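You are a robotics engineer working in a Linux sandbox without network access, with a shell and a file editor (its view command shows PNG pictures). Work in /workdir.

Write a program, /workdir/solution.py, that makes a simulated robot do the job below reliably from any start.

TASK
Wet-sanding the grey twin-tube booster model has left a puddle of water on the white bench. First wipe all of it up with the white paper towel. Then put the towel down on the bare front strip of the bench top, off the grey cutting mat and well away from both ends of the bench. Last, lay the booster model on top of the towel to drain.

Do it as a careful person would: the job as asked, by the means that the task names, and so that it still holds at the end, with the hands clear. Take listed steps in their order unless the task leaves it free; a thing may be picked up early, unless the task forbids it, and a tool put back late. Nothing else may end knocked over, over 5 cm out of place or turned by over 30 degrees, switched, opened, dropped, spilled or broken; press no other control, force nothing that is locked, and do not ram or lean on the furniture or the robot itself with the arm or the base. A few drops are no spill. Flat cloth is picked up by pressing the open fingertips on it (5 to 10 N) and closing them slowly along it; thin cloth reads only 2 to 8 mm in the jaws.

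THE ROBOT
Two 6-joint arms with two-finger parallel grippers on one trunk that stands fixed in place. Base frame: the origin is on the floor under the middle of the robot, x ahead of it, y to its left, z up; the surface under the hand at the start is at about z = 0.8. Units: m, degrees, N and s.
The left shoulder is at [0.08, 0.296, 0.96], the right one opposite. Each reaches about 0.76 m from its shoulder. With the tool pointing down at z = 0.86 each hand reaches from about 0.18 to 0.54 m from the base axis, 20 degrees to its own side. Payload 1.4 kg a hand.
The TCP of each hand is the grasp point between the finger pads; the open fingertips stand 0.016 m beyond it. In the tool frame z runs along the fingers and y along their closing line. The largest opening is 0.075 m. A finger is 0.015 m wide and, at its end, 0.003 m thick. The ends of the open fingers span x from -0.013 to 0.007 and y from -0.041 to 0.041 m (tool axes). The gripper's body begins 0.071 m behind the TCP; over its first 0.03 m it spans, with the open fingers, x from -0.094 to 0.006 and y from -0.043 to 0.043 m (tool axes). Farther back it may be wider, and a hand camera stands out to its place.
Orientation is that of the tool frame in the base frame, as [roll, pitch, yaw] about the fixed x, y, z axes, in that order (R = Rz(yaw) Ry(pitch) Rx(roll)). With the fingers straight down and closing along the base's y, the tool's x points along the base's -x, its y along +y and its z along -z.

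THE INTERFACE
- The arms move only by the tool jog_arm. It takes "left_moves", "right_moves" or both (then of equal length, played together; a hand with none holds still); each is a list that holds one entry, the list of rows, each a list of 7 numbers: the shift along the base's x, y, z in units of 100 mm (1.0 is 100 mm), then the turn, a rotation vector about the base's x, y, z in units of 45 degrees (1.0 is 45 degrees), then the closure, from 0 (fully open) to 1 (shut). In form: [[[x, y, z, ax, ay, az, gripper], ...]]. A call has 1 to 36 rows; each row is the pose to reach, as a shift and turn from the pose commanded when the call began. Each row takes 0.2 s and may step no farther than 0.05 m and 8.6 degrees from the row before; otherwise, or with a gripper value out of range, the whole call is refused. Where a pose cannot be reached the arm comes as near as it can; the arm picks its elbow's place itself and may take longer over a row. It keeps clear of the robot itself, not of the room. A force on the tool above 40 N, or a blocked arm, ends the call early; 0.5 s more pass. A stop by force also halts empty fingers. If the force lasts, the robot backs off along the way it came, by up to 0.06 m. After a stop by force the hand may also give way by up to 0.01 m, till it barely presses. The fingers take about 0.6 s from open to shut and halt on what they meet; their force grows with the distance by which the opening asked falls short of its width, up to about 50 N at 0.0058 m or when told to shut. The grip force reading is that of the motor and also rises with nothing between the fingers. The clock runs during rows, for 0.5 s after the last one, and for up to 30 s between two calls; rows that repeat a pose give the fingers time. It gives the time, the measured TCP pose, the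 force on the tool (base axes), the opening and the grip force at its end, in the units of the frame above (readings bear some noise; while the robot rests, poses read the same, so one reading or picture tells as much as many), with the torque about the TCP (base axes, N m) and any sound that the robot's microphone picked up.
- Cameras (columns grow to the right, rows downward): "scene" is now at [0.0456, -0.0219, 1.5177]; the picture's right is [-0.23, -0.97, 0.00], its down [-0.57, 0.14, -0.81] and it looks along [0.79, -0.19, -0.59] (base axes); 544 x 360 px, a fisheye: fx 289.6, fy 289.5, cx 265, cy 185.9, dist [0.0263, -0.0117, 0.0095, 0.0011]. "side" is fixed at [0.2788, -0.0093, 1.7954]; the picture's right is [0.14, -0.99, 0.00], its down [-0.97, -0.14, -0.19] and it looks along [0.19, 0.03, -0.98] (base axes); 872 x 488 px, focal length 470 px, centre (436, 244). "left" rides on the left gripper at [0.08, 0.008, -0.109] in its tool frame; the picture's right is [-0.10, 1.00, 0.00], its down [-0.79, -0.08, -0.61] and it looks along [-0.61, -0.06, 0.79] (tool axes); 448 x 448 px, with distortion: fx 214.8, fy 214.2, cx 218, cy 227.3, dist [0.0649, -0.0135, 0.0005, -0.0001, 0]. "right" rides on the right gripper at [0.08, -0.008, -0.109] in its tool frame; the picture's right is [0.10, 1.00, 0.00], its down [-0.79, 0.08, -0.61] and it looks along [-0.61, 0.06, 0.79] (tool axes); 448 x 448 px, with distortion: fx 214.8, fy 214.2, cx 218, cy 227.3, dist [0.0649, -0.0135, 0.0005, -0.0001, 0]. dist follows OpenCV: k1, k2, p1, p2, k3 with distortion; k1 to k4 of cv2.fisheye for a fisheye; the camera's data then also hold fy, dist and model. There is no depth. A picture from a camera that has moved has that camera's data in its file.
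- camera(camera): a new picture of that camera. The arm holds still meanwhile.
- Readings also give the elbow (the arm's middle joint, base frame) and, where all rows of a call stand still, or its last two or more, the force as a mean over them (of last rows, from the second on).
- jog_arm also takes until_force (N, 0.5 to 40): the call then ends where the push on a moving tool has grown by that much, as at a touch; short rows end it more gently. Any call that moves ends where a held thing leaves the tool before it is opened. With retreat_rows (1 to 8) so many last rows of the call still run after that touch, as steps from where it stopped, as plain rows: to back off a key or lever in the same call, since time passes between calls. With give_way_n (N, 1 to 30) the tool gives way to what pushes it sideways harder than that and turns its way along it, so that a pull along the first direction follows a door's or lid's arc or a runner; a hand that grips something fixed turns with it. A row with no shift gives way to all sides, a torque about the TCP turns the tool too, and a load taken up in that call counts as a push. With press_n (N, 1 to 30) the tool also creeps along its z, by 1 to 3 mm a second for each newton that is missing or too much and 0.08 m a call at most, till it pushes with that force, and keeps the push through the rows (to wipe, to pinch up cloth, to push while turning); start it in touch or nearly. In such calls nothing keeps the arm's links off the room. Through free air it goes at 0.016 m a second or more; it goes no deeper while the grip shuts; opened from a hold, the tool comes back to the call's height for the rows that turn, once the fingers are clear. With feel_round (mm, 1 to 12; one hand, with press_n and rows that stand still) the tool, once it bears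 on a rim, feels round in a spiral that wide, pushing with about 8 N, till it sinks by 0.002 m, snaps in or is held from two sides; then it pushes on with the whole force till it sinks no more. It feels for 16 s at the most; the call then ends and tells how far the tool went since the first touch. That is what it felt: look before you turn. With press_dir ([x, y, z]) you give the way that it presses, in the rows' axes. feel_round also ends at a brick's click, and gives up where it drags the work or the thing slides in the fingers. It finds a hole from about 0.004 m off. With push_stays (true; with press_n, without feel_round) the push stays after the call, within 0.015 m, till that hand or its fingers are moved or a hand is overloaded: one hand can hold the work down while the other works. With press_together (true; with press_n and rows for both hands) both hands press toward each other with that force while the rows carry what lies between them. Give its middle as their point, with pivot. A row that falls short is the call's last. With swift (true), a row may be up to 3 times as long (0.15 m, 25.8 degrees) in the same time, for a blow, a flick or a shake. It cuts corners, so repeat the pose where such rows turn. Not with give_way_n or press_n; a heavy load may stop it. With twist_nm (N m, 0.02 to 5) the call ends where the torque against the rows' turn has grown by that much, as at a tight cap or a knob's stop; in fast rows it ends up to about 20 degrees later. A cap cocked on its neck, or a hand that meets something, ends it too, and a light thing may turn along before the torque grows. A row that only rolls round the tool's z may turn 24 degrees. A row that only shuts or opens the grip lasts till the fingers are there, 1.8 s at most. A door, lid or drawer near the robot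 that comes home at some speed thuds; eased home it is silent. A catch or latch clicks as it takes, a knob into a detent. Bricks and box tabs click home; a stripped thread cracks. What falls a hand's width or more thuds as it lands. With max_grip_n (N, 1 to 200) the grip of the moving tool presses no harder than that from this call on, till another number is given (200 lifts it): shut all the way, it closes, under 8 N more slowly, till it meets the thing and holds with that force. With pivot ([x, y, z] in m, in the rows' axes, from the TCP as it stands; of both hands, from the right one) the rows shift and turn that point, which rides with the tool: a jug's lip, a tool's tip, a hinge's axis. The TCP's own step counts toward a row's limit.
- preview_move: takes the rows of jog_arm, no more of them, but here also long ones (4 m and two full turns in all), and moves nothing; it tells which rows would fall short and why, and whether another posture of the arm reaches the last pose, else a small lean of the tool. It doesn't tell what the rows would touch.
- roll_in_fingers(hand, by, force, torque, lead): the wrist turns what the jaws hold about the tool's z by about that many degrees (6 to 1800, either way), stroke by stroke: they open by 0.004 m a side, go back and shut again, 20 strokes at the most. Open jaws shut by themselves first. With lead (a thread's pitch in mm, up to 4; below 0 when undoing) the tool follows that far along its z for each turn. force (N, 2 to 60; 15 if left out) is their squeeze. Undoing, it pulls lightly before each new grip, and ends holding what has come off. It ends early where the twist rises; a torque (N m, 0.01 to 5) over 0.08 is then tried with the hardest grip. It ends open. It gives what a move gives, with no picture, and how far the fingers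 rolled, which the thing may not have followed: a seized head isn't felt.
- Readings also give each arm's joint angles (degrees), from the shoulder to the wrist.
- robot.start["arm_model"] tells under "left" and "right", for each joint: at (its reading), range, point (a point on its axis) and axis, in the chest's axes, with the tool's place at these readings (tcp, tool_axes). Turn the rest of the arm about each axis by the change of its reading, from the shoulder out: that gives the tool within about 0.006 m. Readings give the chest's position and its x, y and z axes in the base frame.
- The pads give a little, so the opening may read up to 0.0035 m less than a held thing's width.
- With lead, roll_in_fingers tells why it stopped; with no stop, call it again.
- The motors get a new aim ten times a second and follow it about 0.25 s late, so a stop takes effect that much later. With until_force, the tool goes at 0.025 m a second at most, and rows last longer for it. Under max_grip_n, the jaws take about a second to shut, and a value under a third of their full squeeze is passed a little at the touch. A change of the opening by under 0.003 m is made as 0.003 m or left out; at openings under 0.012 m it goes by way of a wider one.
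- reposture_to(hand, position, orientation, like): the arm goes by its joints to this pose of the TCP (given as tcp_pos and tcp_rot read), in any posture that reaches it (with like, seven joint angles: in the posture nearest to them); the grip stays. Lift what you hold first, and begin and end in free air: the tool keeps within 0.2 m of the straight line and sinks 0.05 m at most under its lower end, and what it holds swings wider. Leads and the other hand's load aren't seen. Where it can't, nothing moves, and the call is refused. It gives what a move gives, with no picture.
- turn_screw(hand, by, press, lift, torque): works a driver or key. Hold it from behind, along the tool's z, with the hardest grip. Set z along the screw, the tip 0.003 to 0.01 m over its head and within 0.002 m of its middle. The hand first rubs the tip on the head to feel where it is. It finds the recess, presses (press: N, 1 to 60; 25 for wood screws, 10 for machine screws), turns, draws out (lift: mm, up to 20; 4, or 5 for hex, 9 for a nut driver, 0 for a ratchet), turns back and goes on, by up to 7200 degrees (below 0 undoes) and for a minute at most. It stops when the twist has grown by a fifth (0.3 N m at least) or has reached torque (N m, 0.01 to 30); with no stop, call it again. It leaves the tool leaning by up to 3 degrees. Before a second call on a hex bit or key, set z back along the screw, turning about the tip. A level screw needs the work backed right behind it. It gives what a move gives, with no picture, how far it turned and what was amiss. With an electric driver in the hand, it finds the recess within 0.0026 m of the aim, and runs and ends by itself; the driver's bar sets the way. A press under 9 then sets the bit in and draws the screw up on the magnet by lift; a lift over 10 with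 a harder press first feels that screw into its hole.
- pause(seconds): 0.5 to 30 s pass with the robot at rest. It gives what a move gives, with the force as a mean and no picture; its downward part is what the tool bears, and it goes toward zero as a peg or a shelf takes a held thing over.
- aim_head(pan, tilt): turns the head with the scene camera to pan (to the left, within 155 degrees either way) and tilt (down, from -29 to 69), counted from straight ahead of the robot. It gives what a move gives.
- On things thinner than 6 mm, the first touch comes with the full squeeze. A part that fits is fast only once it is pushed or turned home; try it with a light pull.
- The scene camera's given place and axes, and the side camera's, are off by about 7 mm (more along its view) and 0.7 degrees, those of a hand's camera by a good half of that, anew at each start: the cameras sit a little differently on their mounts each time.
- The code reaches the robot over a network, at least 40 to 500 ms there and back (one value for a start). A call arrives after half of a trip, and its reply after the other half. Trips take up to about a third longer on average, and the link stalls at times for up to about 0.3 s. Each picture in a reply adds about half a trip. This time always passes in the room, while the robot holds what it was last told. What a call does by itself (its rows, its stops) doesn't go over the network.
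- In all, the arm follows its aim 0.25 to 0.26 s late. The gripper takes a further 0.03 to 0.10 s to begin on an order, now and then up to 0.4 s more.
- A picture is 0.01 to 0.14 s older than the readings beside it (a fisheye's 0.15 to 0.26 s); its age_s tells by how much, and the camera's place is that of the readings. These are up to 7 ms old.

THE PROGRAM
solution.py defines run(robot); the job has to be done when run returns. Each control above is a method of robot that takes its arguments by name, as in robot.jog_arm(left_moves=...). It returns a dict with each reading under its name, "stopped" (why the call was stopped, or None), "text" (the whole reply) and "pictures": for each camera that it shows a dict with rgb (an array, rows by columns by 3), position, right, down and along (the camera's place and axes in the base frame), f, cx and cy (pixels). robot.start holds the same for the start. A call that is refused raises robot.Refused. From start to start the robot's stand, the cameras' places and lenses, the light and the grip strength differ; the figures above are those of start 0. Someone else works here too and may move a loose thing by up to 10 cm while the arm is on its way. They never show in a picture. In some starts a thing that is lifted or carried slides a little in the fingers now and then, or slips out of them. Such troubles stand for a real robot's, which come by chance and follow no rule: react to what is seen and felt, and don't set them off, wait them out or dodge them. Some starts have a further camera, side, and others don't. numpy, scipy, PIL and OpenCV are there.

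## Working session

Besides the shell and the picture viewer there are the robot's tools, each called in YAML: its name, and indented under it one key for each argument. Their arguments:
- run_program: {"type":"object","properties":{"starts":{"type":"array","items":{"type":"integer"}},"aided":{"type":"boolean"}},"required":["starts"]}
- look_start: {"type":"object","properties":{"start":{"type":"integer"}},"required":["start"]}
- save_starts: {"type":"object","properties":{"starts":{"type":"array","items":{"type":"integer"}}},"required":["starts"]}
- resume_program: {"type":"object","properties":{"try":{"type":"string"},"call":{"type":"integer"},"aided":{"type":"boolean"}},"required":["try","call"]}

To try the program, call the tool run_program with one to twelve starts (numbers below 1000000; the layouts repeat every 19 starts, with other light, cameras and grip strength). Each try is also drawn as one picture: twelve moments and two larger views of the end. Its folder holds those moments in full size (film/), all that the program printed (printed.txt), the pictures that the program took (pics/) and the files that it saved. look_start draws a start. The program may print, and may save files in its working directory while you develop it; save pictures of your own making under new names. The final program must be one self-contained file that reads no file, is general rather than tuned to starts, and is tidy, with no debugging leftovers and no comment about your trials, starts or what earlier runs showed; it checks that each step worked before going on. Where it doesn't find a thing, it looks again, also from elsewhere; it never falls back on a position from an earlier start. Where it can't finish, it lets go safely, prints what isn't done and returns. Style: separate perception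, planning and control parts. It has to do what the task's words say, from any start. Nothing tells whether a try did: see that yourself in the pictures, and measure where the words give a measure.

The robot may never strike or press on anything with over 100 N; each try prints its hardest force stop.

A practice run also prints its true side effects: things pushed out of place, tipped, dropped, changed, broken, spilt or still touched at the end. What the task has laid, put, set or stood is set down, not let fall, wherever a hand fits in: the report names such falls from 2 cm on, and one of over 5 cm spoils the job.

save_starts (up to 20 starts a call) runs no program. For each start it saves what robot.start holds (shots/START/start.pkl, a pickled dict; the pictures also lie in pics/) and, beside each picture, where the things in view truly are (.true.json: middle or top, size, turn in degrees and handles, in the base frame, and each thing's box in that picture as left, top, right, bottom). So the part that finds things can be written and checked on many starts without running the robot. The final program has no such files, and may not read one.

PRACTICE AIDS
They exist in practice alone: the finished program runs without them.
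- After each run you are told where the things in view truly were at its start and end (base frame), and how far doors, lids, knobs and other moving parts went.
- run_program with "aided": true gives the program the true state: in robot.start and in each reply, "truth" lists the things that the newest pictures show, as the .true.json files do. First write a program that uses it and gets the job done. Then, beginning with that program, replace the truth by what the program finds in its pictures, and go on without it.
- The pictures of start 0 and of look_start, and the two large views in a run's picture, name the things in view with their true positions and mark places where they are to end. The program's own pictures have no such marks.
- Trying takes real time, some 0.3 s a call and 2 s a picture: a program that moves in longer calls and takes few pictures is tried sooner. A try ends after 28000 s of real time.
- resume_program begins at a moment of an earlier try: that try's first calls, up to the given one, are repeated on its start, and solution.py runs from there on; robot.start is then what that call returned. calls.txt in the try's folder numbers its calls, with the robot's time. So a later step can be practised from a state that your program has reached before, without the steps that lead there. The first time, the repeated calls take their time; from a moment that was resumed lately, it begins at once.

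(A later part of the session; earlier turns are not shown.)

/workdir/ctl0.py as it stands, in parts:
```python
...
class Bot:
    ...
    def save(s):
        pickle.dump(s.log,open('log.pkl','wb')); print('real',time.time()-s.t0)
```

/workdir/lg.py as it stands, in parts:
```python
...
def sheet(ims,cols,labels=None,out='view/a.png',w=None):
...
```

```bash
cd /workdir && cat solution.py | sed -n 560,1100p
```

```text
    def carried(self, booster, target, by):
        """The pose that puts the booster on the target's middle, turned `by` so many degrees."""
        place, axes = self.pose(booster, opening=0)
        middle = at_height(target.place, TUBE_Z) - [0.005, 0, 0]    # the soft arm creeps outward as it touches down
        return middle + turn(UP, by) @ (place - booster.place), turn(UP, by) @ axes


def carries(booster, towel, strip):
    """Grips, targets and turns that bring the booster lengthwise onto the towel, the best first.

    The last ones only bring it to the bare strip, from where the wrist can take it the other way round."""
    halfway = Found(np.array([strip.back - 0.065, 0.25, BENCH_Z]), 90.0)
    for target in (towel, halfway):
        least = wrap(target.angle - booster.angle, 180)
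        for lean in (20, 28, 36, 8):
            for way_round in (-1, 1):
                for by in (least, wrap(least + 180)):
                    yield TubeGrip(lean, way_round), target, by


def at_arrival(far, near):
    """The wrist's sag shifts a thing in proportion to its distance, so two sightings tell where it will be met."""
    drift = far.offset(near.place)[1] * NEAR_LOOK / (FAR_LOOK - NEAR_LOOK)
    return far._replace(place=near.place + np.clip(drift, -0.004, 0.004) * heading(far.angle + 90))


def lies_on(booster, towel):
    """Both tubes rest on the towel over nearly their whole length, or squarely on one that is crumpled up small."""
    feet = [booster.place + along * heading(booster.angle) + across * heading(booster.angle + 90)
            for along in (-0.4 * TUBE_LENGTH, 0.4 * TUBE_LENGTH) for across in (-TUBE_SPACING / 2, TUBE_SPACING / 2)]
    return bool(towel._replace(size=np.maximum(towel.size, booster.size)).covers(np.array(feet), 0.002).all())


def well_placed(towel, strip):
    """On the bare strip, off the mat and far from where the bench's front edge ends."""
    along, across = (size / 2 * heading(towel.angle + by) for size, by in zip(towel.size, (0, 90)))
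    reach_x, reach_y, _ = abs(along) + abs(across)
    x, y, _ = towel.place
    return (strip.front < x - reach_x and x + reach_x < strip.back
            and strip.right + 0.2 < y - reach_y and y + reach_y < strip.left - 0.2)


# ---------------------------------------------------------------- control

class Unfinished(Exception):
    """The job can't go on; the text says why."""


class Slipped(Exception):
    """A hand has lost the towel."""


class Arms:
    """Moves the hands through poses given in the base frame, and keeps the latest readings."""

    def __init__(self, robot):
        self.robot, self.state = robot, robot.start
        self.aim = {hand: self.pose(hand) for hand in HANDS}
        self.width = {hand: self.opening(hand) for hand in HANDS}

    def pose(self, hand):
        return (np.array(self.state[hand + "_tcp_pos"]),
                Rotation.from_euler("xyz", self.state[hand + "_tcp_rot"], degrees=True).as_matrix())

    def tip(self, hand):
        place, axes = self.pose(hand)
        return place + axes @ FINGERTIP

    def opening(self, hand):
        return self.state[hand + "_opening"]

    def holds_paper(self, hand):
        return self.width[hand] == 0 and self.opening(hand) > 0.0002

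    def rows(self, hand, path):
        start, start_axes = self.aim[hand]
        return [[[*((place - start) * 10).tolist(),
                  *(Rotation.from_matrix(axes @ start_axes.T).as_rotvec(degrees=True) / 45).tolist(),
                  float(np.clip(1 - width / MAX_OPENING, 0, 1))] for place, axes, width in path]]

    def can_reach(self, hand, *poses):
        path = [(*pose, self.width[hand]) for pose in poses]
        return "every row is in reach" in self.robot.preview_move(**{hand + "_moves": self.rows(hand, path)})["text"]

    def eased(self, hand, *poses):
        """The poses, turned about the vertical just enough to keep the wrist off its stop."""
        for ease in (0, 5, -5, 10, -10, 15, -15):
            turned = [(place, turn(UP, ease) @ axes) for place, axes in poses]
            if self.can_reach(hand, *turned):
                return turned
        return poses

    def play(self, paths, **options):
        """Run rows of (place, axes, opening). False if they were cut short."""
        for first in range(0, max(map(len, paths.values()), default=0), 36):
            parts = {hand: path[first:first + 36] for hand, path in paths.items()}
            self.state = self.robot.jog_arm(**{hand + "_moves": self.rows(hand, part) for hand, part in parts.items()},
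                                            **options)
            cut_short = self.state["stopped"] or "out of reach" in self.state["text"]
            for hand, part in parts.items():
                self.aim[hand], self.width[hand] = self.pose(hand) if cut_short else part[-1][:2], part[-1][2]
            if cut_short:
                return False
        return True

    def move(self, ways, speed, opening=None, **options):
        """Take each hand through its list of poses in straight lines, all hands in step."""
        paths = {hand: [] for hand in ways}
        here = {hand: self.aim[hand] for hand in ways}
        for goals in zip(*ways.values()):
            legs = {hand: (place - here[hand][0], Rotation.from_matrix(axes @ here[hand][1].T).as_rotvec())
                    for hand, (place, axes) in zip(ways, goals)}
            count = int(np.ceil(max(max(np.linalg.norm(shift) / (0.2 * speed), np.degrees(np.linalg.norm(spin)) / 7, 1)
                                    for shift, spin in legs.values())))
            for hand, (shift, spin) in legs.items():
                (place, axes), width = here[hand], self.width[hand] if opening is None else opening
                paths[hand] += [(place + shift * part, Rotation.from_rotvec(spin * part).as_matrix() @ axes, width)
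                                for part in np.arange(1, count + 1) / count]
                here[hand] = paths[hand][-1][:2]
        return self.play(paths, **options)

    def close_in(self, hand, poses, speed, opening=None):
        """A short last move, aimed off by as much as the soft arm now stands beside its aim."""
        lag = np.clip(self.pose(hand)[0] - self.aim[hand][0], -0.012, 0.012)
        return self.move({hand: [(place - lag, axes) for place, axes in poses]}, speed, opening)

    def fingers(self, hands, openings, **options):
        for _ in range(2):
            if self.play({hand: [(*self.aim[hand], width) for width in openings] for hand in hands}, **options):
                break

    def relax(self, hand, way):
        """Take the aim back to where the hand has come to rest along `way`, so that it no longer pushes."""
        place, axes = self.aim[hand]
        self.move({hand: [(place - way * max((place - self.pose(hand)[0]) @ way, 0), axes)]}, 0.05)

    def wait(self, seconds):
        self.state = self.robot.pause(seconds=seconds)

    def park(self, *hands):
        """Straight up and out of the cameras' way."""
        hands = [hand for hand in hands if not np.allclose(self.aim[hand][0], PARK[hand][0])]
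        rise = {hand: [(at_height(self.aim[hand][0], max(self.aim[hand][0][2], BENCH_Z + 0.09)), self.aim[hand][1])]
                for hand in hands}
        if any(self.pose(hand)[0][2] < BENCH_Z + 0.07 for hand in hands):
            self.move(rise, 0.12)
        for _ in range(2):
            if self.move({hand: [PARK[hand]] for hand in hands}, 0.22):
                break

    def level_fingers(self, hand, press):
        """Roll a pressing hand until the torque says that both fingertips bear the load."""
        place, axes = self.aim[hand]
        hinge = np.cross(axes[:, 1], UP)
        roll, step, before = 0.0, 1.0, 0.0
        for _ in range(10):
            share = np.dot(self.state[hand + "_torque"], hinge) / (press["press_n"] * self.width[hand] / 2)
            step /= 2 if share * before < 0 else 1
            if abs(share) < 0.3 or step < 0.2:
                break
            roll, before = roll + step * np.sign(share), share
            self.play({hand: [(place, turn(hinge, roll) @ axes, self.width[hand])] * 2}, **press)

    def pinch_up(self, hand, place, axes):
        """Press the open fingertips on the paper, close them along it and lift a little."""
        self.close_in(hand, [(place + 0.014 * UP, axes)], 0.08, PINCH_OPENING)
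        forward = heading(bearing(-axes[:, 0]))
        # A straight push makes the soft arm creep outward, so it slants back a little.
        press = {"press_n": 9, "press_dir": (-UP - 0.25 * forward).tolist()}
        self.fingers([hand], [PINCH_OPENING] * 12, **press)
        self.level_fingers(hand, press)
        self.fingers([hand], np.linspace(PINCH_OPENING, 0, 9)[1:], **press)
        self.move({hand: [(self.aim[hand][0] + 0.06 * UP, axes)]}, 0.08)
        self.aim[hand] = self.pose(hand)[0] + 0.005 * UP, axes
        return self.holds_paper(hand)


class Sheet:
    """The towel between both hands, which keep it as taut as it lay when they took it."""

    def __init__(self, arms):
        self.arms = arms
        self.taut = self.length() - 0.002
        self.span = self.taut - 0.004

    def length(self):
        return np.linalg.norm(level(self.arms.tip("left") - self.arms.tip("right")))

    def move(self, points, speed):
        self.arms.move(stretch_poses(points, self.span), speed)
        self.span = min(self.span + 0.7 * (self.taut - self.length()), self.taut + 0.02)
        if not all(map(self.arms.holds_paper, HANDS)):
            raise Slipped

    def raise_towards(self, y):
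        middle = (self.arms.tip("left") + self.arms.tip("right")) / 2
        self.move([(middle[0], middle[1] + np.clip(y - middle[1], -0.06, 0.06), HANG + 0.04)], 0.08)

    def draw(self, wipe, soak):
        self.move(wipe.lay(), 0.05)
        self.move(wipe.draw(), 0.018)
        self.arms.wait(soak)

    def wipe(self, wipe, soak):
        self.move(wipe.hang(), 0.12)
        self.draw(wipe, soak)
        self.move(wipe.peel(), 0.05)


class Job:
    """The three steps, each checked by sight or feel and tried again where it didn't work."""

    def __init__(self, robot):
        self.robot = robot
        self.arms = Arms(robot)
        self.sight = Sight(robot, self.arms)
        self.survey = self.strip = self.water = self.towel = None
        self.flat = True            # the towel still has its shape, with corners to be seen
        self.misses = 0             # pinches in a row that caught nothing
        self.to_do = ["wiping up the water", "putting the towel down on the front strip",
                      "laying the booster on the towel"]

    def do(self):
        self.get_ready()
        self.dry_the_bench()
        del self.to_do[0]
        if well_placed(self.towel, self.strip):
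            del self.to_do[0]
        self.move_booster()
        del self.to_do[-1]

    def get_ready(self):
        """Clear the view, check the hands' cameras against their fingers and survey the bench."""
        self.arms.park(*HANDS)
        self.arms.fingers(HANDS, [0] * 3)
        for hand in HANDS:
            self.sight.align_hand(hand)
        for tilt in (52, 44, 62):
            self.arms.state = self.robot.aim_head(pan=0, tilt=tilt)
            self.strip = first_strip(self.sight.overhead())
            if self.strip:
                self.survey = self.sight.pictures
                return
        raise Unfinished("the bench's front edge and the mat were not seen")

    def search(self, find, place, enough, cameras=None):
        """The best that the overhead cameras find; failing that, what a free hand's camera finds from above."""
        found = strongest(map(find, cameras or self.sight.overhead()), enough)
        for hand in sorted(HANDS, key=lambda hand: -SIDE[hand] * place[1]):
            if not found and not self.arms.holds_paper(hand):
                self.arms.move({hand: [lookout_pose(hand, place)]}, 0.2, 0.0)
                found = strongest([find(self.sight.from_hand(hand))], enough)
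                self.arms.park(hand)
        return found

    def strip_middle(self, y=0.0):
        return np.array([(self.strip.front + self.strip.back) / 2, y, BENCH_Z])

    # ---- the towel

    def dry_the_bench(self):
        """Get the towel into both hands, wipe and put it down, going on from whatever the hands hold just now."""
        for _ in range(14):
            holders = [hand for hand in HANDS if self.arms.holds_paper(hand)]
            if self.towel and self.misses >= 3:
                self.flat = False
            if not holders:
                self.take_first_corner()
            elif len(holders) == 1:
                self.take_second_corner(*holders)
            elif self.wipe() and self.put_towel_down():
                return
            else:
                self.flat = False
            self.arms.park(*[hand for hand in HANDS if not self.arms.holds_paper(hand)])
        raise Unfinished("the towel could not be kept in both hands until the bench was dry")

    def find_towel(self):
        """Flat as it lay at first or, once it has been handled, as a band of any shape on the strip."""
        middle = np.array([self.strip.back, 0.0, BENCH_Z])
        for y in (-0.12, 0.2) if self.flat else ():
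            found = self.search(lambda camera: find_flat_towel(camera, self.strip, middle, 0.38),
                                middle + [0.05, y, 0], CLEAR_TOWEL)
            if found:
                return found
        for y in (0.1, -0.2) if self.towel else ():
            found = self.search(lambda camera: find_laid_towel(camera, self.strip, y), self.strip_middle(y), 0.004)
            if found:
                self.flat = False
                return found._replace(size=(found.size[0], BAND_WIDTH))
        raise Unfinished("the towel was not found")

    def take_first_corner(self):
        """Pinch the towel with the right hand and tow it onto the strip."""
        corner = self.pinch("right", corner_for("right", self.find_towel()))
        if corner and self.flat:
            poses, angle = tow_path(self.arms.pose("right")[0], corner.angle, self.strip)
            if not self.arms.move({"right": poses}, 0.09) and self.arms.holds_paper("right"):
                here = self.arms.pose("right")[0]
                passed = np.argmin([np.linalg.norm(place - here) for place, _ in poses[:-1]] + [np.inf])
                self.arms.move({"right": poses[passed + 1:] or poses}, 0.09)
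            self.towel = towel_from("right", self.arms.tip("right"), angle)

    def take_second_corner(self, holder):
        """Pinch the far end with the free hand. A towel that has lost its shape is first laid out as a band."""
        hand = HANDS[1 - HANDS.index(holder)]
        if not self.water:
            self.find_puddle()
        if self.flat:
            guess = corner_for(hand, self.towel)
            seen = strongest(find_corner(camera, guess, SIDE[hand], 0.07) for camera in self.sight.overhead())
            self.pinch(hand, (seen or guess)._replace(score=0.0))
            return
        for pose in band_path(holder, self.strip):
            self.arms.move({holder: [pose]}, 0.08)
        if self.arms.holds_paper(holder):
            self.pinch(hand, corner_for(hand, band_from(holder, self.arms.tip(holder), self.misses)))

    def find_puddle(self):
        """In the pictures without arms and their shadows, now that the cameras are aligned with the hands."""
        cameras = self.sight.cameras(self.survey)
        self.strip = first_strip(cameras) or self.strip
        for y in (0.1, 0.35, -0.3):
            self.water = self.search(
                lambda camera: find_water(camera, self.strip, y, lambda points: self.towel.covers(points, 0.04)),
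                self.strip_middle(y), 8e-4, cameras)
            if self.water:
                return
        raise Unfinished("the puddle was not found")

    def pinch(self, hand, corner):
        """Home in on a corner with the hand's camera and pinch it up. Returns the corner if the paper is held."""
        self.misses += 1
        for lean in (20, 28, 36):
            place, axes = pinch_pose(hand, corner, lean)
            if self.arms.can_reach(hand, (place + 0.09 * UP, axes), farther(hand, place, axes)):
                break
        for height, back, radius, speed in ((0.095, 0.035, 0.07, 0.2), (0.045, 0.0, 0.03, 0.1)):
            place, axes = pinch_pose(hand, corner, lean)
            self.arms.move({hand: [(place + height * UP - back * heading(corner.angle), axes)]}, speed, 0.0)
            if self.flat:
                seen = find_corner(self.sight.from_hand(hand), corner, SIDE[hand], radius)
                if not seen and self.misses < 3:        # it may have been moved
                    return None
                corner = seen or corner
        if not self.arms.pinch_up(hand, *pinch_pose(hand, corner, lean)):
            return None
        if corner.score:
            self.sight.align_overhead(corner, SIDE[hand])
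        self.misses = 0
        return corner

    def wipe(self):
        """Draw the towel over the water until no drops are seen, then once more. False if a hand lost it."""
        sheet, last = Sheet(self.arms), wipe_inward(self.water, self.strip, -0.06, 0.105)
        try:
            sheet.raise_towards(self.water.place[1])
            sheet.wipe(wipe_outward(self.water, self.strip), soak=4)
            sheet.wipe(wipe_inward(self.water, self.strip, -0.02, 0.07), soak=2)
            for lane in (0.025, -0.045, 0.01, -0.06, 0.025, -0.03):     # drops run along the hem to either side
                sheet.wipe(wipe_inward(self.water, self.strip, lane, 0.07), soak=2)
                sheet.move(last.hang(), 0.1)
                if not all(find_drops(self.sight.from_hand(hand), self.water.place) for hand in HANDS):
                    break
            sheet.draw(last, soak=3)
        except Slipped:
            return False
        return True

    def put_towel_down(self):
        """Let go where the last stroke ended, and look. True if no water is left."""
        felt = towel_between([self.arms.tip(hand) for hand in HANDS], self.flat)
        self.arms.fingers(HANDS, [0.01, 0.02, 0.03, 0.03])
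        self.arms.park(*HANDS)
        cameras = self.sight.overhead()
        shapes = [find_laid_towel(camera, self.strip, felt.place[1]) for camera in cameras]
        self.towel = strongest(shape for shape in shapes if shape and shape.is_like(felt, 0.045)) or felt

        def hidden(points):
            return ((points[..., 0] < self.towel.place[0]) | self.towel.covers(points, 0.025)
                    | ~self.water.covers(points, 0.09))
        if not strongest((find_water(camera, self.strip, felt.place[1], hidden) for camera in cameras), 2e-4):
            return True
        self.arms.move({"left": [lookout_pose("left", self.water.place)]}, 0.2, 0.0)
        rest = strongest([find_water(self.sight.from_hand("left"), self.strip, felt.place[1], hidden)], 2e-4)
        self.arms.park("left")
        self.water = rest or self.water
        return not rest

    # ---- the booster

    def move_booster(self):
        """Look, carry and look again, until the booster is seen to lie on the towel."""
        laid = False
        for tries_left in range(6, -1, -1):
            place, cameras = np.array([self.strip.back, self.towel.place[1], BENCH_Z]), self.sight.overhead()
            booster = self.search(lambda camera: find_booster(camera, place, 0.33), place, CLEAR_BOOSTER, cameras)
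            if not booster:
                raise Unfinished("the booster was not found")
            self.towel = strongest(find_moved_towel(camera, self.strip, self.towel, booster)
                                   for camera in cameras) or self.towel
            if laid and lies_on(booster, self.towel):
                return
            if tries_left:
                grip, target, by = self.choose_carry(booster)
                booster = self.grasp(booster, grip)
                laid = bool(booster) and self.set_down(*grip.carried(booster, target, by))
                self.release()
        raise Unfinished("the booster did not end up on the towel")

    def holds_tube(self):
        return self.arms.width["left"] == 0 and abs(self.arms.opening("left") - 2 * TUBE_RADIUS) < 0.006

    def see_tubes(self, booster, radius):
        return strongest([find_tubes(self.sight.from_hand("left"), booster, radius)], CLEAR_BOOSTER)

    def choose_carry(self, booster):
        """The first carry that the arm can do from end to end."""
        for grip, target, by in carries(booster, self.towel, self.strip):
            (start, start_axes), (end, end_axes) = grip.pose(booster), grip.carried(booster, target, by)
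            if self.arms.can_reach("left", grip.pose(booster, FAR_LOOK), farther("left", start, start_axes),
                                   (start + CARRY, start_axes), (end + CARRY, end_axes), (end, end_axes)):
                return grip, target, by
        raise Unfinished("the booster lies out of reach")

    def grasp(self, booster, grip):
        """Home in with the left hand's camera and grip a tube. Returns where the booster was, if it is held."""
        def approach(booster, *distances):
            return self.arms.eased("left", *[grip.pose(booster, distance) for distance in distances])
        self.arms.move({"left": approach(booster, FAR_LOOK)}, 0.2, TUBE_OPENING)
        far = self.see_tubes(booster, 0.045)
        if not far:
            return None
        self.arms.move({"left": approach(far, NEAR_LOOK)}, 0.08)
        near = self.see_tubes(far, 0.035)
        if not near:
            return None
        booster = at_arrival(far, near)
        for _ in range(3):
            self.arms.close_in("left", approach(booster, 0.9 * NEAR_LOOK, -0.008), 0.03)
            near = self.see_tubes(booster, 0.035)
            if not near:
                return None
            booster = booster._replace(place=near.place)
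            place, axes = grip.pose(booster)
            _, sideways, short = (place - self.arms.pose("left")[0]) @ axes
            if abs(sideways) < 0.007 and short < 0.025:         # else a fingertip stands on a tube
                self.arms.relax("left", axes[:, 2])
                self.arms.fingers(["left"], [0] * 7, max_grip_n=15)
                return booster if self.holds_tube() else None
            self.arms.move({"left": approach(booster, 1.6 * NEAR_LOOK, NEAR_LOOK)}, 0.06)
        return None

    def carry(self, place, axes):
        """Take the held booster low over the bench and lower it until it rests. False if it didn't get there."""
        start, start_axes = self.arms.aim["left"]
        self.arms.move({"left": [(at_height(start, place[2]) + 1.2 * CARRY, start_axes)]}, 0.06)
        above, below = self.arms.eased("left", (place + CARRY, axes), (place - 0.016 * UP, axes))
        if not (self.holds_tube() and self.arms.move({"left": [above]}, 0.1)):
            return False
        lowered = self.arms.close_in("left", [below], 0.025) or self.arms.pose("left")[0][2] < place[2]
        return lowered and self.holds_tube()

    def set_down(self, place, axes):
        """Carry the booster to a pose, or else back to where it was. False if it went back or slipped out."""
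        start = self.arms.aim["left"]
        laid = self.carry(place, axes)
        if not laid and self.holds_tube():
            self.carry(*start)
        self.arms.relax("left", -UP)
        return laid

    def release(self):
        """Open just clear of the tube, draw the fingers out along their length and park."""
        self.arms.fingers(["left"], [0.036, 0.042, 0.042, 0.042])
        place, axes = self.arms.aim["left"]
        self.arms.move({"left": [(place - 0.07 * axes[:, 2], axes)]}, 0.06)
        self.arms.park("left")

    def let_go(self):
        """Lower whatever is still held onto the bench, open the hands and take them away."""
        for hand in HANDS:
            if self.arms.holds_paper(hand):
                place, axes = self.arms.aim[hand]
                self.arms.move({hand: [(at_height(place, TOW_Z), axes)]}, 0.05)
                self.arms.fingers([hand], [0.044] * 4)
        self.arms.park(*HANDS)


def run(robot):
    job = Job(robot)
    try:
        job.do()
    except (Unfinished, robot.Refused) as trouble:
        print("Stopped:", trouble)
        try:
            job.let_go()
        except robot.Refused as refusal:
            print("The hands could not be cleared:", refusal)
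    print("Not done: " + "; ".join(job.to_do) if job.to_do else "Done.")
```

```bash
cd /workdir && for s in 314 323; do echo == $s; awk 'NR>=84' runs/053_start$s/calls.txt | cut -c1-170 | head -60; done; echo == 312; awk 'NR>=82 && NR<=104' runs/053_start312/calls.txt | cut -c1-170
```

```text
== 314
84 161.6 s preview_move
85 161.7 s preview_move
86 166.1 s jog_arm
87 166.2 s camera
88 166.5 s preview_move
89 168.1 s jog_arm
90 168.2 s camera
91 168.4 s preview_move
92 171.4 s jog_arm
93 171.6 s camera
94 172.7 s jog_arm
95 175.9 s jog_arm
96 177.5 s jog_arm
97 177.6 s preview_move
98 181.2 s jog_arm
99 184.0 s jog_arm
100 185.1 s jog_arm
101 186.7 s jog_arm
102 188.5 s jog_arm
103 191.9 s jog_arm
104 192.0 s camera
105 192.2 s camera
== 323
84 185.9 s preview_move
85 187.8 s jog_arm
86 188.2 s camera
87 188.8 s preview_move
88 191.9 s jog_arm
89 192.2 s camera
90 193.8 s jog_arm
91 197.2 s jog_arm
92 198.9 s jog_arm
93 199.2 s preview_move
94 201.7 s jog_arm
95 205.0 s jog_arm
96 206.2 s jog_arm
97 208.1 s jog_arm
98 210.2 s jog_arm
99 213.6 s jog_arm
100 213.9 s camera
101 214.4 s camera
== 312
82 175.3 s jog_arm
83 178.2 s jog_arm
84 179.3 s jog_arm
85 181.1 s jog_arm
86 183.0 s jog_arm
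87 186.1 s jog_arm
88 186.3 s camera
89 186.7 s camera
```

```bash
cd /workdir && python3 - <<'E'
from PIL import Image, ImageDraw
def row(s,names):
    ims=[]
    for n in names:
        im=Image.open(f'runs/053_start{s}/pics/{n}.png').convert('RGB')
        if 'side' in n: im=im.crop((230,60,640,400))
        im=im.resize((int(im.width*300/im.height),300))
        ImageDraw.Draw(im).text((4,4),f'{s} {n}',fill=(255,0,0))
        ims.append(im)
    return ims
rows=[row(314,['082_side','093_left','105_side','116_left','130_side']),row(323,['076_side','087_left','100_side','111_left','125_side']),row(312,['080_side','088_left','091_left','097_left','111_side'])]
W=max(sum(i.width for i in r) for r in rows)
o=Image.new('RGB',(W,900))
for k,r in enumerate(rows):
    x=0
    for i in r: o.paste(i,(x,300*k)); x+=i.width
o.save('view/a.png')
E
```

```text
(no output)
```

View /workdir/view/a.png

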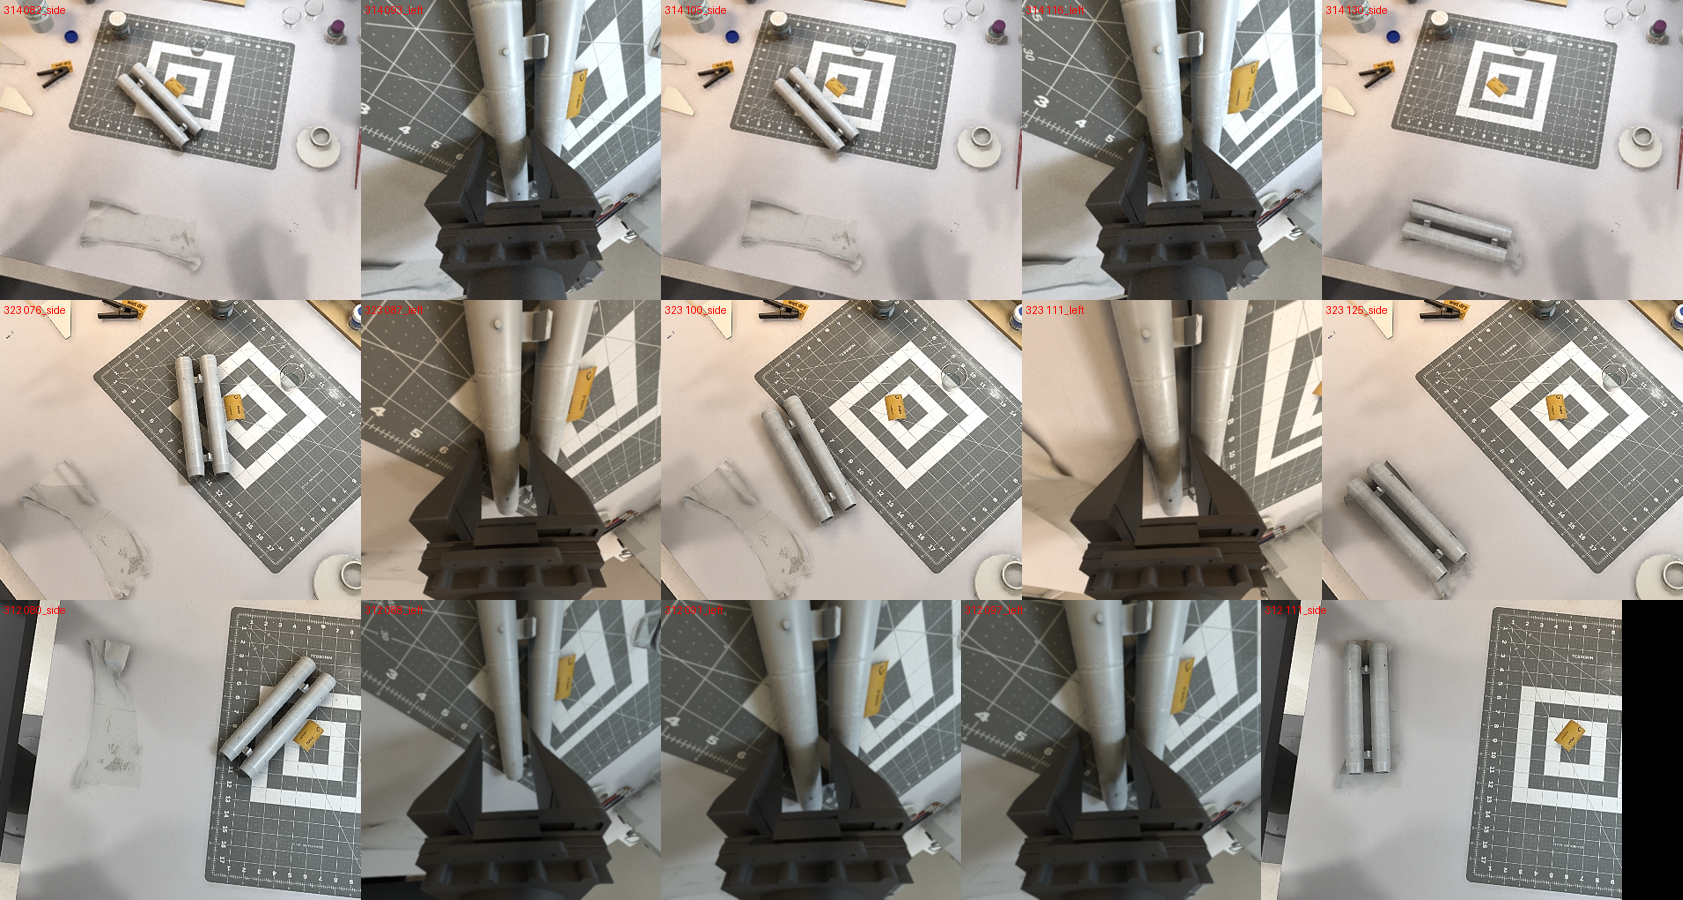

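View /workdir/runs/053_start314/film.png

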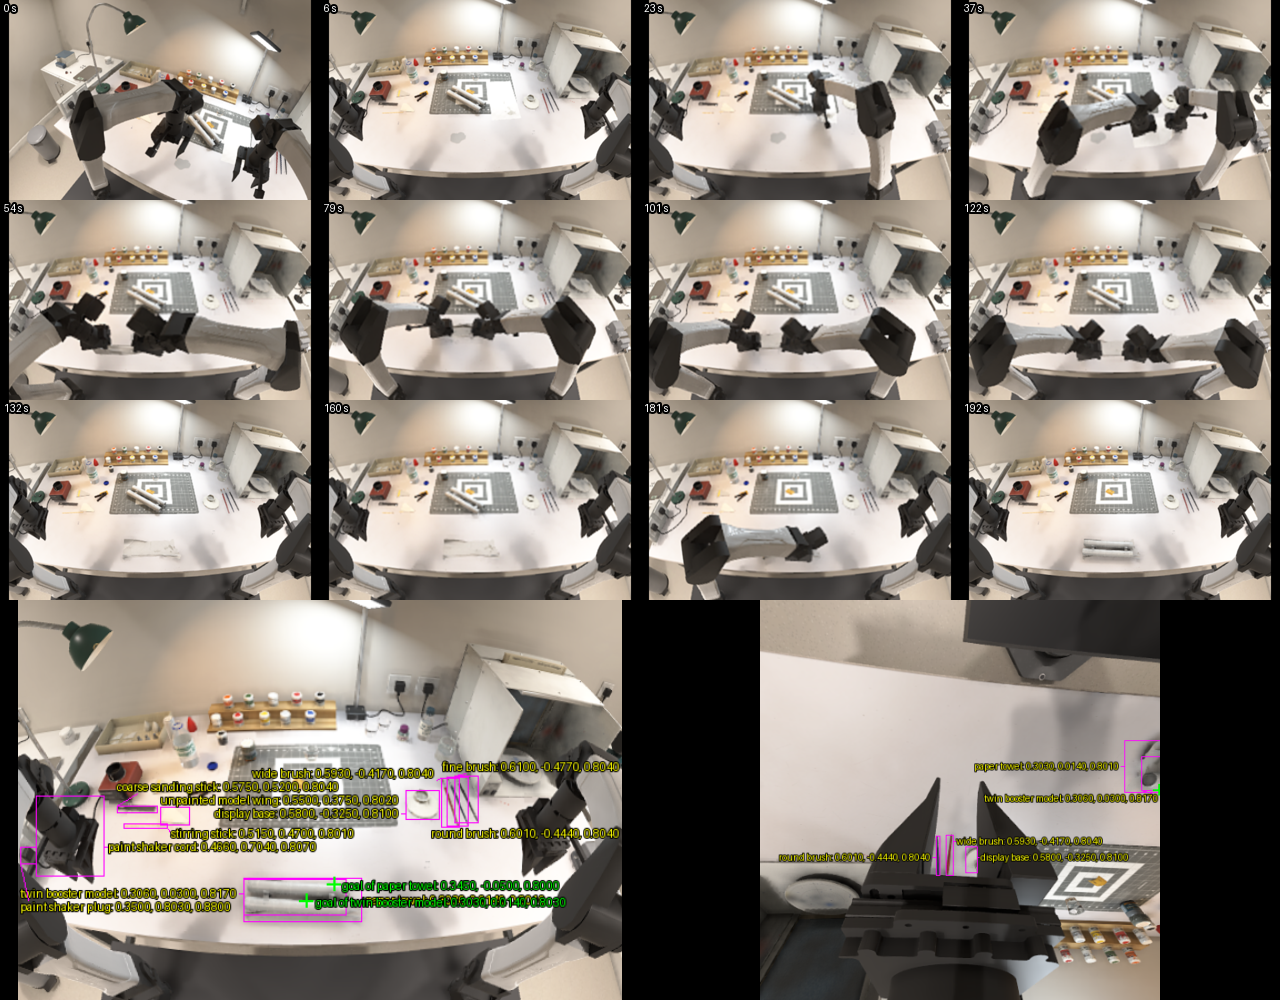

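```bash
cd /workdir && ls runs/053_start314/film runs/053_start323/film; cat mk2.sh; cat lg.py | head -40; grep -n "DEV" -r src | head; tail -5 runs/053_start314/calls.txt; head -3 runs/053_start314/calls.txt; sed -n 76,84p runs/053_start323/calls.txt; sed -n 100,130p runs/053_start323/calls.txt
```

```text
runs/053_start314/film:
00_0s.png
01_6s.png
02_23s.png
03_37s.png
04_54s.png
05_79s.png
06_101s.png
07_122s.png
08_132s.png
09_160s.png
10_181s.png
11_192s.png

runs/053_start323/film:
00_0s.png
01_8s.png
02_34s.png
03_47s.png
04_69s.png
05_91s.png
06_105s.png
07_132s.png
08_145s.png
09_174s.png
10_199s.png
11_215s.png
cat src/a_head.py src/b_see.py src/c_plan.py src/d_do.py > final.py
if [ "$1" = final ]; then cp final.py solution.py; else (cat final.py src/z_dev.py; [ -n "$2" ] && cat src/$2.py; echo "DEV=dict($1)") > solution.py; fi
python -m pyflakes final.py 2>/dev/null; python -c "import ast;ast.parse(open('solution.py').read())"
import pickle,numpy as np
from PIL import Image, ImageDraw
def load(run): return pickle.load(open(f'runs/{run}/log.pkl','rb'))
def pics(run,tag=None,cam=None):
    out=[]
    last=None
    for t,n,r in load(run):
        if isinstance(r,dict) and 'left_tcp_pos' in r: last=r
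        if n=='camera' and (tag is None or t==tag or (tag.endswith('*') and t.startswith(tag[:-1]))):
            for c,p in r['pictures'].items():
                if cam is None or c==cam: out.append((t,c,p,last))
    return out
def sheet(ims,cols,labels=None,out='view/a.png',w=None):
    ims=[Image.fromarray(np.ascontiguousarray(i)).convert('RGB') for i in ims]
    if w: ims=[i.resize((w,i.height*w//i.width),Image.BICUBIC) for i in ims]
    W=max(i.width for i in ims); H=max(i.height for i in ims)
    S=Image.new('RGB',(W*cols,H*((len(ims)+cols-1)//cols)))
    for k,i in enumerate(ims):
        if labels: ImageDraw.Draw(i).text((3,3),str(labels[k]),fill=(255,0,0))
        S.paste(i,(W*(k%cols),H*(k//cols)))
    S.save(out)
def truth(r,n):
    for t in r.get('truth',[]):
        if t['name']==n: return t
src/z_dev.py:8:        if DEV.get('noside'): s.start = dict(r.start); s.start['pictures'] = {k: v for k, v in r.start['pictures'].items() if k != 'side'}
src/z_dev.py:52:    if DEV.get('inspect'):
src/x_fault.py:6:    _FAULT[0] = DEV['faults'].get(key); print('fault', _FAULT[0]); f = _FAULT[0] or ''
src/x_boo.py:3:    j=Job(robot); j.sight.shifts={k:np.array(v)/1000 for k,v in DEV['shifts'].items()}
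src/x_boo.py:8:    if 'only' in DEV:
src/x_boo.py:13:                if n[0]>1 or eval(DEV['only']): yield g,t,by
src/x_wipe.py:5:    wx,wy=WATER[DEV['s']]
src/x_wipe.py:18:    for d,lay,end,dy,speed,soak in DEV['passes']:
101 186.7 s jog_arm
102 188.5 s jog_arm
103 191.9 s jog_arm
104 192.0 s camera
105 192.2 s camera
1 2.2 s jog_arm
2 4.0 s jog_arm
3 4.1 s camera
76 174.2 s jog_arm
77 178.0 s jog_arm
78 178.4 s camera
79 178.9 s camera
80 180.6 s preview_move
81 180.9 s preview_move
82 185.0 s jog_arm
83 185.4 s camera
84 185.9 s preview_move
100 213.9 s camera
101 214.4 s camera
```

```bash
cd /workdir && echo 314; sed -n 60,84p runs/053_start314/calls.txt; echo 323; sed -n 56,79p runs/053_start323/calls.txt; cat src/z_dev.py
```

```text
314
60 131.9 s camera
61 132.1 s camera
62 132.4 s camera
63 132.6 s camera
64 134.0 s preview_move
65 134.1 s preview_move
66 138.6 s jog_arm
67 138.7 s camera
68 139.0 s preview_move
69 140.7 s jog_arm
70 140.8 s camera
71 141.0 s preview_move
72 144.1 s jog_arm
73 144.2 s camera
74 145.3 s jog_arm
75 148.3 s jog_arm
76 151.3 s jog_arm
77 151.4 s preview_move
78 152.2 s jog_arm
79 153.9 s jog_arm
80 155.8 s jog_arm
81 160.0 s jog_arm
82 160.1 s camera
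83 160.3 s camera
84 161.6 s preview_move
323
56 144.0 s camera
57 144.8 s camera
58 145.3 s camera
59 147.0 s preview_move
60 147.3 s preview_move
61 152.0 s jog_arm
62 152.3 s camera
63 152.8 s preview_move
64 154.7 s jog_arm
65 155.1 s camera
66 155.7 s preview_move
67 158.9 s jog_arm
68 159.2 s camera
69 160.7 s jog_arm
70 164.0 s jog_arm
71 165.7 s jog_arm
72 166.0 s preview_move
73 169.1 s jog_arm
74 170.2 s jog_arm
75 172.1 s jog_arm
76 174.2 s jog_arm
77 178.0 s jog_arm
78 178.4 s camera
79 178.9 s camera


import pickle as _pk, time as _tm
np.set_printoptions(precision=3, suppress=True, linewidth=200)
class _Log:
    def __init__(s, r):
        s._r = r; s.start = r.start; s.Refused = r.Refused
        if DEV.get('noside'): s.start = dict(r.start); s.start['pictures'] = {k: v for k, v in r.start['pictures'].items() if k != 'side'}
        s.log = [('start', {}, r.start)]; s.tag = ''; s.notes = []; s.clock = 0
    def __getattr__(s, n):
        f = getattr(s._r, n)
        def g(**k):
            r = f(**k); s.log.append((s.tag, n, r)); s.clock = r.get('clock', s.clock) if isinstance(r, dict) else s.clock
            if n == 'jog_arm' and (r['stopped'] or 'out of reach' in r['text']): s.note('CUT', r['stopped'], [x for x in r['text'].split('\n') if 'out of reach' in x])
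            return r
        return g
    def note(s, *a): s.notes.append(' '.join(map(str, (len(s.log) - 1, s.clock, s.tag, *a))))
def _fmt(x):
    if isinstance(x, Found): return '(%.3f,%.3f) a%.0f s%.3g %s' % (*x.place[:2], x.angle, x.score, np.round(x.size, 3))
    if isinstance(x, Strip): return str(np.round(x, 3))
    if isinstance(x, tuple): return '...'
    return str(x)
_run = run
def run(robot):
    r = _Log(robot); t0 = _tm.time(); G = globals()
    def spy(name):
        f = G[name]
        def g(c, *a, **k):
            x = f(c, *a, **k); r.note(name, {544: 'scene', 872: 'side'}.get(c.bright.shape[1], 'hand'), _fmt(x)); return x
        G[name] = g
    for n in 'find_flat_towel find_corner find_booster find_tubes find_strip find_water find_laid_towel find_drops find_moved_towel'.split(): spy(n)
    counts = {}
    def trace(C, name):
        f = getattr(C, name)
        def g(self, *a, **k):
            old = r.tag; r.tag = name; counts[name] = counts.get(name, 0) + 1
            if 'pre_' + name in G: G['pre_' + name](self, r, counts[name], *a)
            x = f(self, *a, **k)
            r.note('->', a[0] if a and isinstance(a[0], str) else '', _fmt(x))
            if 'post_' + name in G: G['post_' + name](self, r, counts[name], *a)
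            r.tag = old; return x
        setattr(C, name, g)
    for n in 'get_ready take_first_corner take_second_corner pinch find_puddle wipe put_towel_down move_booster grasp set_down release'.split(): trace(Job, n)
    trace(Arms, 'pinch_up'); trace(Arms, 'level_fingers')
    try: _run(r)
    finally:
        _pk.dump(r.log, open('log.pkl', 'wb')); open('notes.txt', 'w').write('\n'.join(r.notes) + '\n')
        print({k: v for k, v in counts.items() if v != {'pinch': 2, 'pinch_up': 2, 'level_fingers': 2}.get(k, 1)}, 'cuts', sum('CUT' in n for n in r.notes), 'real', round(_tm.time() - t0))
def post_get_ready(j, r, n): r.note('mounts', {h: (v * 1000).round() for h, v in j.sight.mounts.items()})
def post_put_towel_down(j, r, n):
    r.note('shifts', {h: (v * 1000).round() for h, v in j.sight.shifts.items()}, 'towel', _fmt(j.towel))
    if DEV.get('inspect'):
        r.tag = 'inspect'; j.arms.move({'left': [(np.array([0.39, j.water.place[1], 0.95]), tool_axes(-20, 10))]}, 0.2); r.camera(camera='left'); j.arms.park('left')
```

```bash
cd /workdir && cp solution.py solution_053_final.py && sh mk2.sh "inspect=0" && ls runs/053_start317/pics/*.png | xargs -n1 basename | tr '\n' ' ' && python3 - <<'E'
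from PIL import Image, ImageDraw
import glob,os
fs=sorted(glob.glob('runs/053_start317/pics/*.png'))
fs=[f for f in fs if 17<=int(os.path.basename(f)[:3])<=62 and 'scene' not in f]
from lg import sheet
import numpy as np
ims=[]
for f in fs:
    im=Image.open(f).convert('RGB')
    if 'side' in f: im=im.crop((212,20,660,468))
    ims.append(np.array(im))
sheet(ims,4,[os.path.basename(f) for f in fs])
E
```

```text
000_left.png 000_right.png 000_scene.png 000_side.png 003_left.png 004_right.png 007_scene.png 008_side.png 009_scene.png 010_side.png 013_right.png 016_right.png 028_scene.png 029_side.png 032_left.png 035_scene.png 036_side.png 039_left.png 042_scene.png 043_side.png 046_left.png 049_left.png 125_left.png 133_scene.png 134_side.png 135_scene.png 136_side.png 140_left.png 143_left.png 146_left.png 159_scene.png 160_side.png 
```

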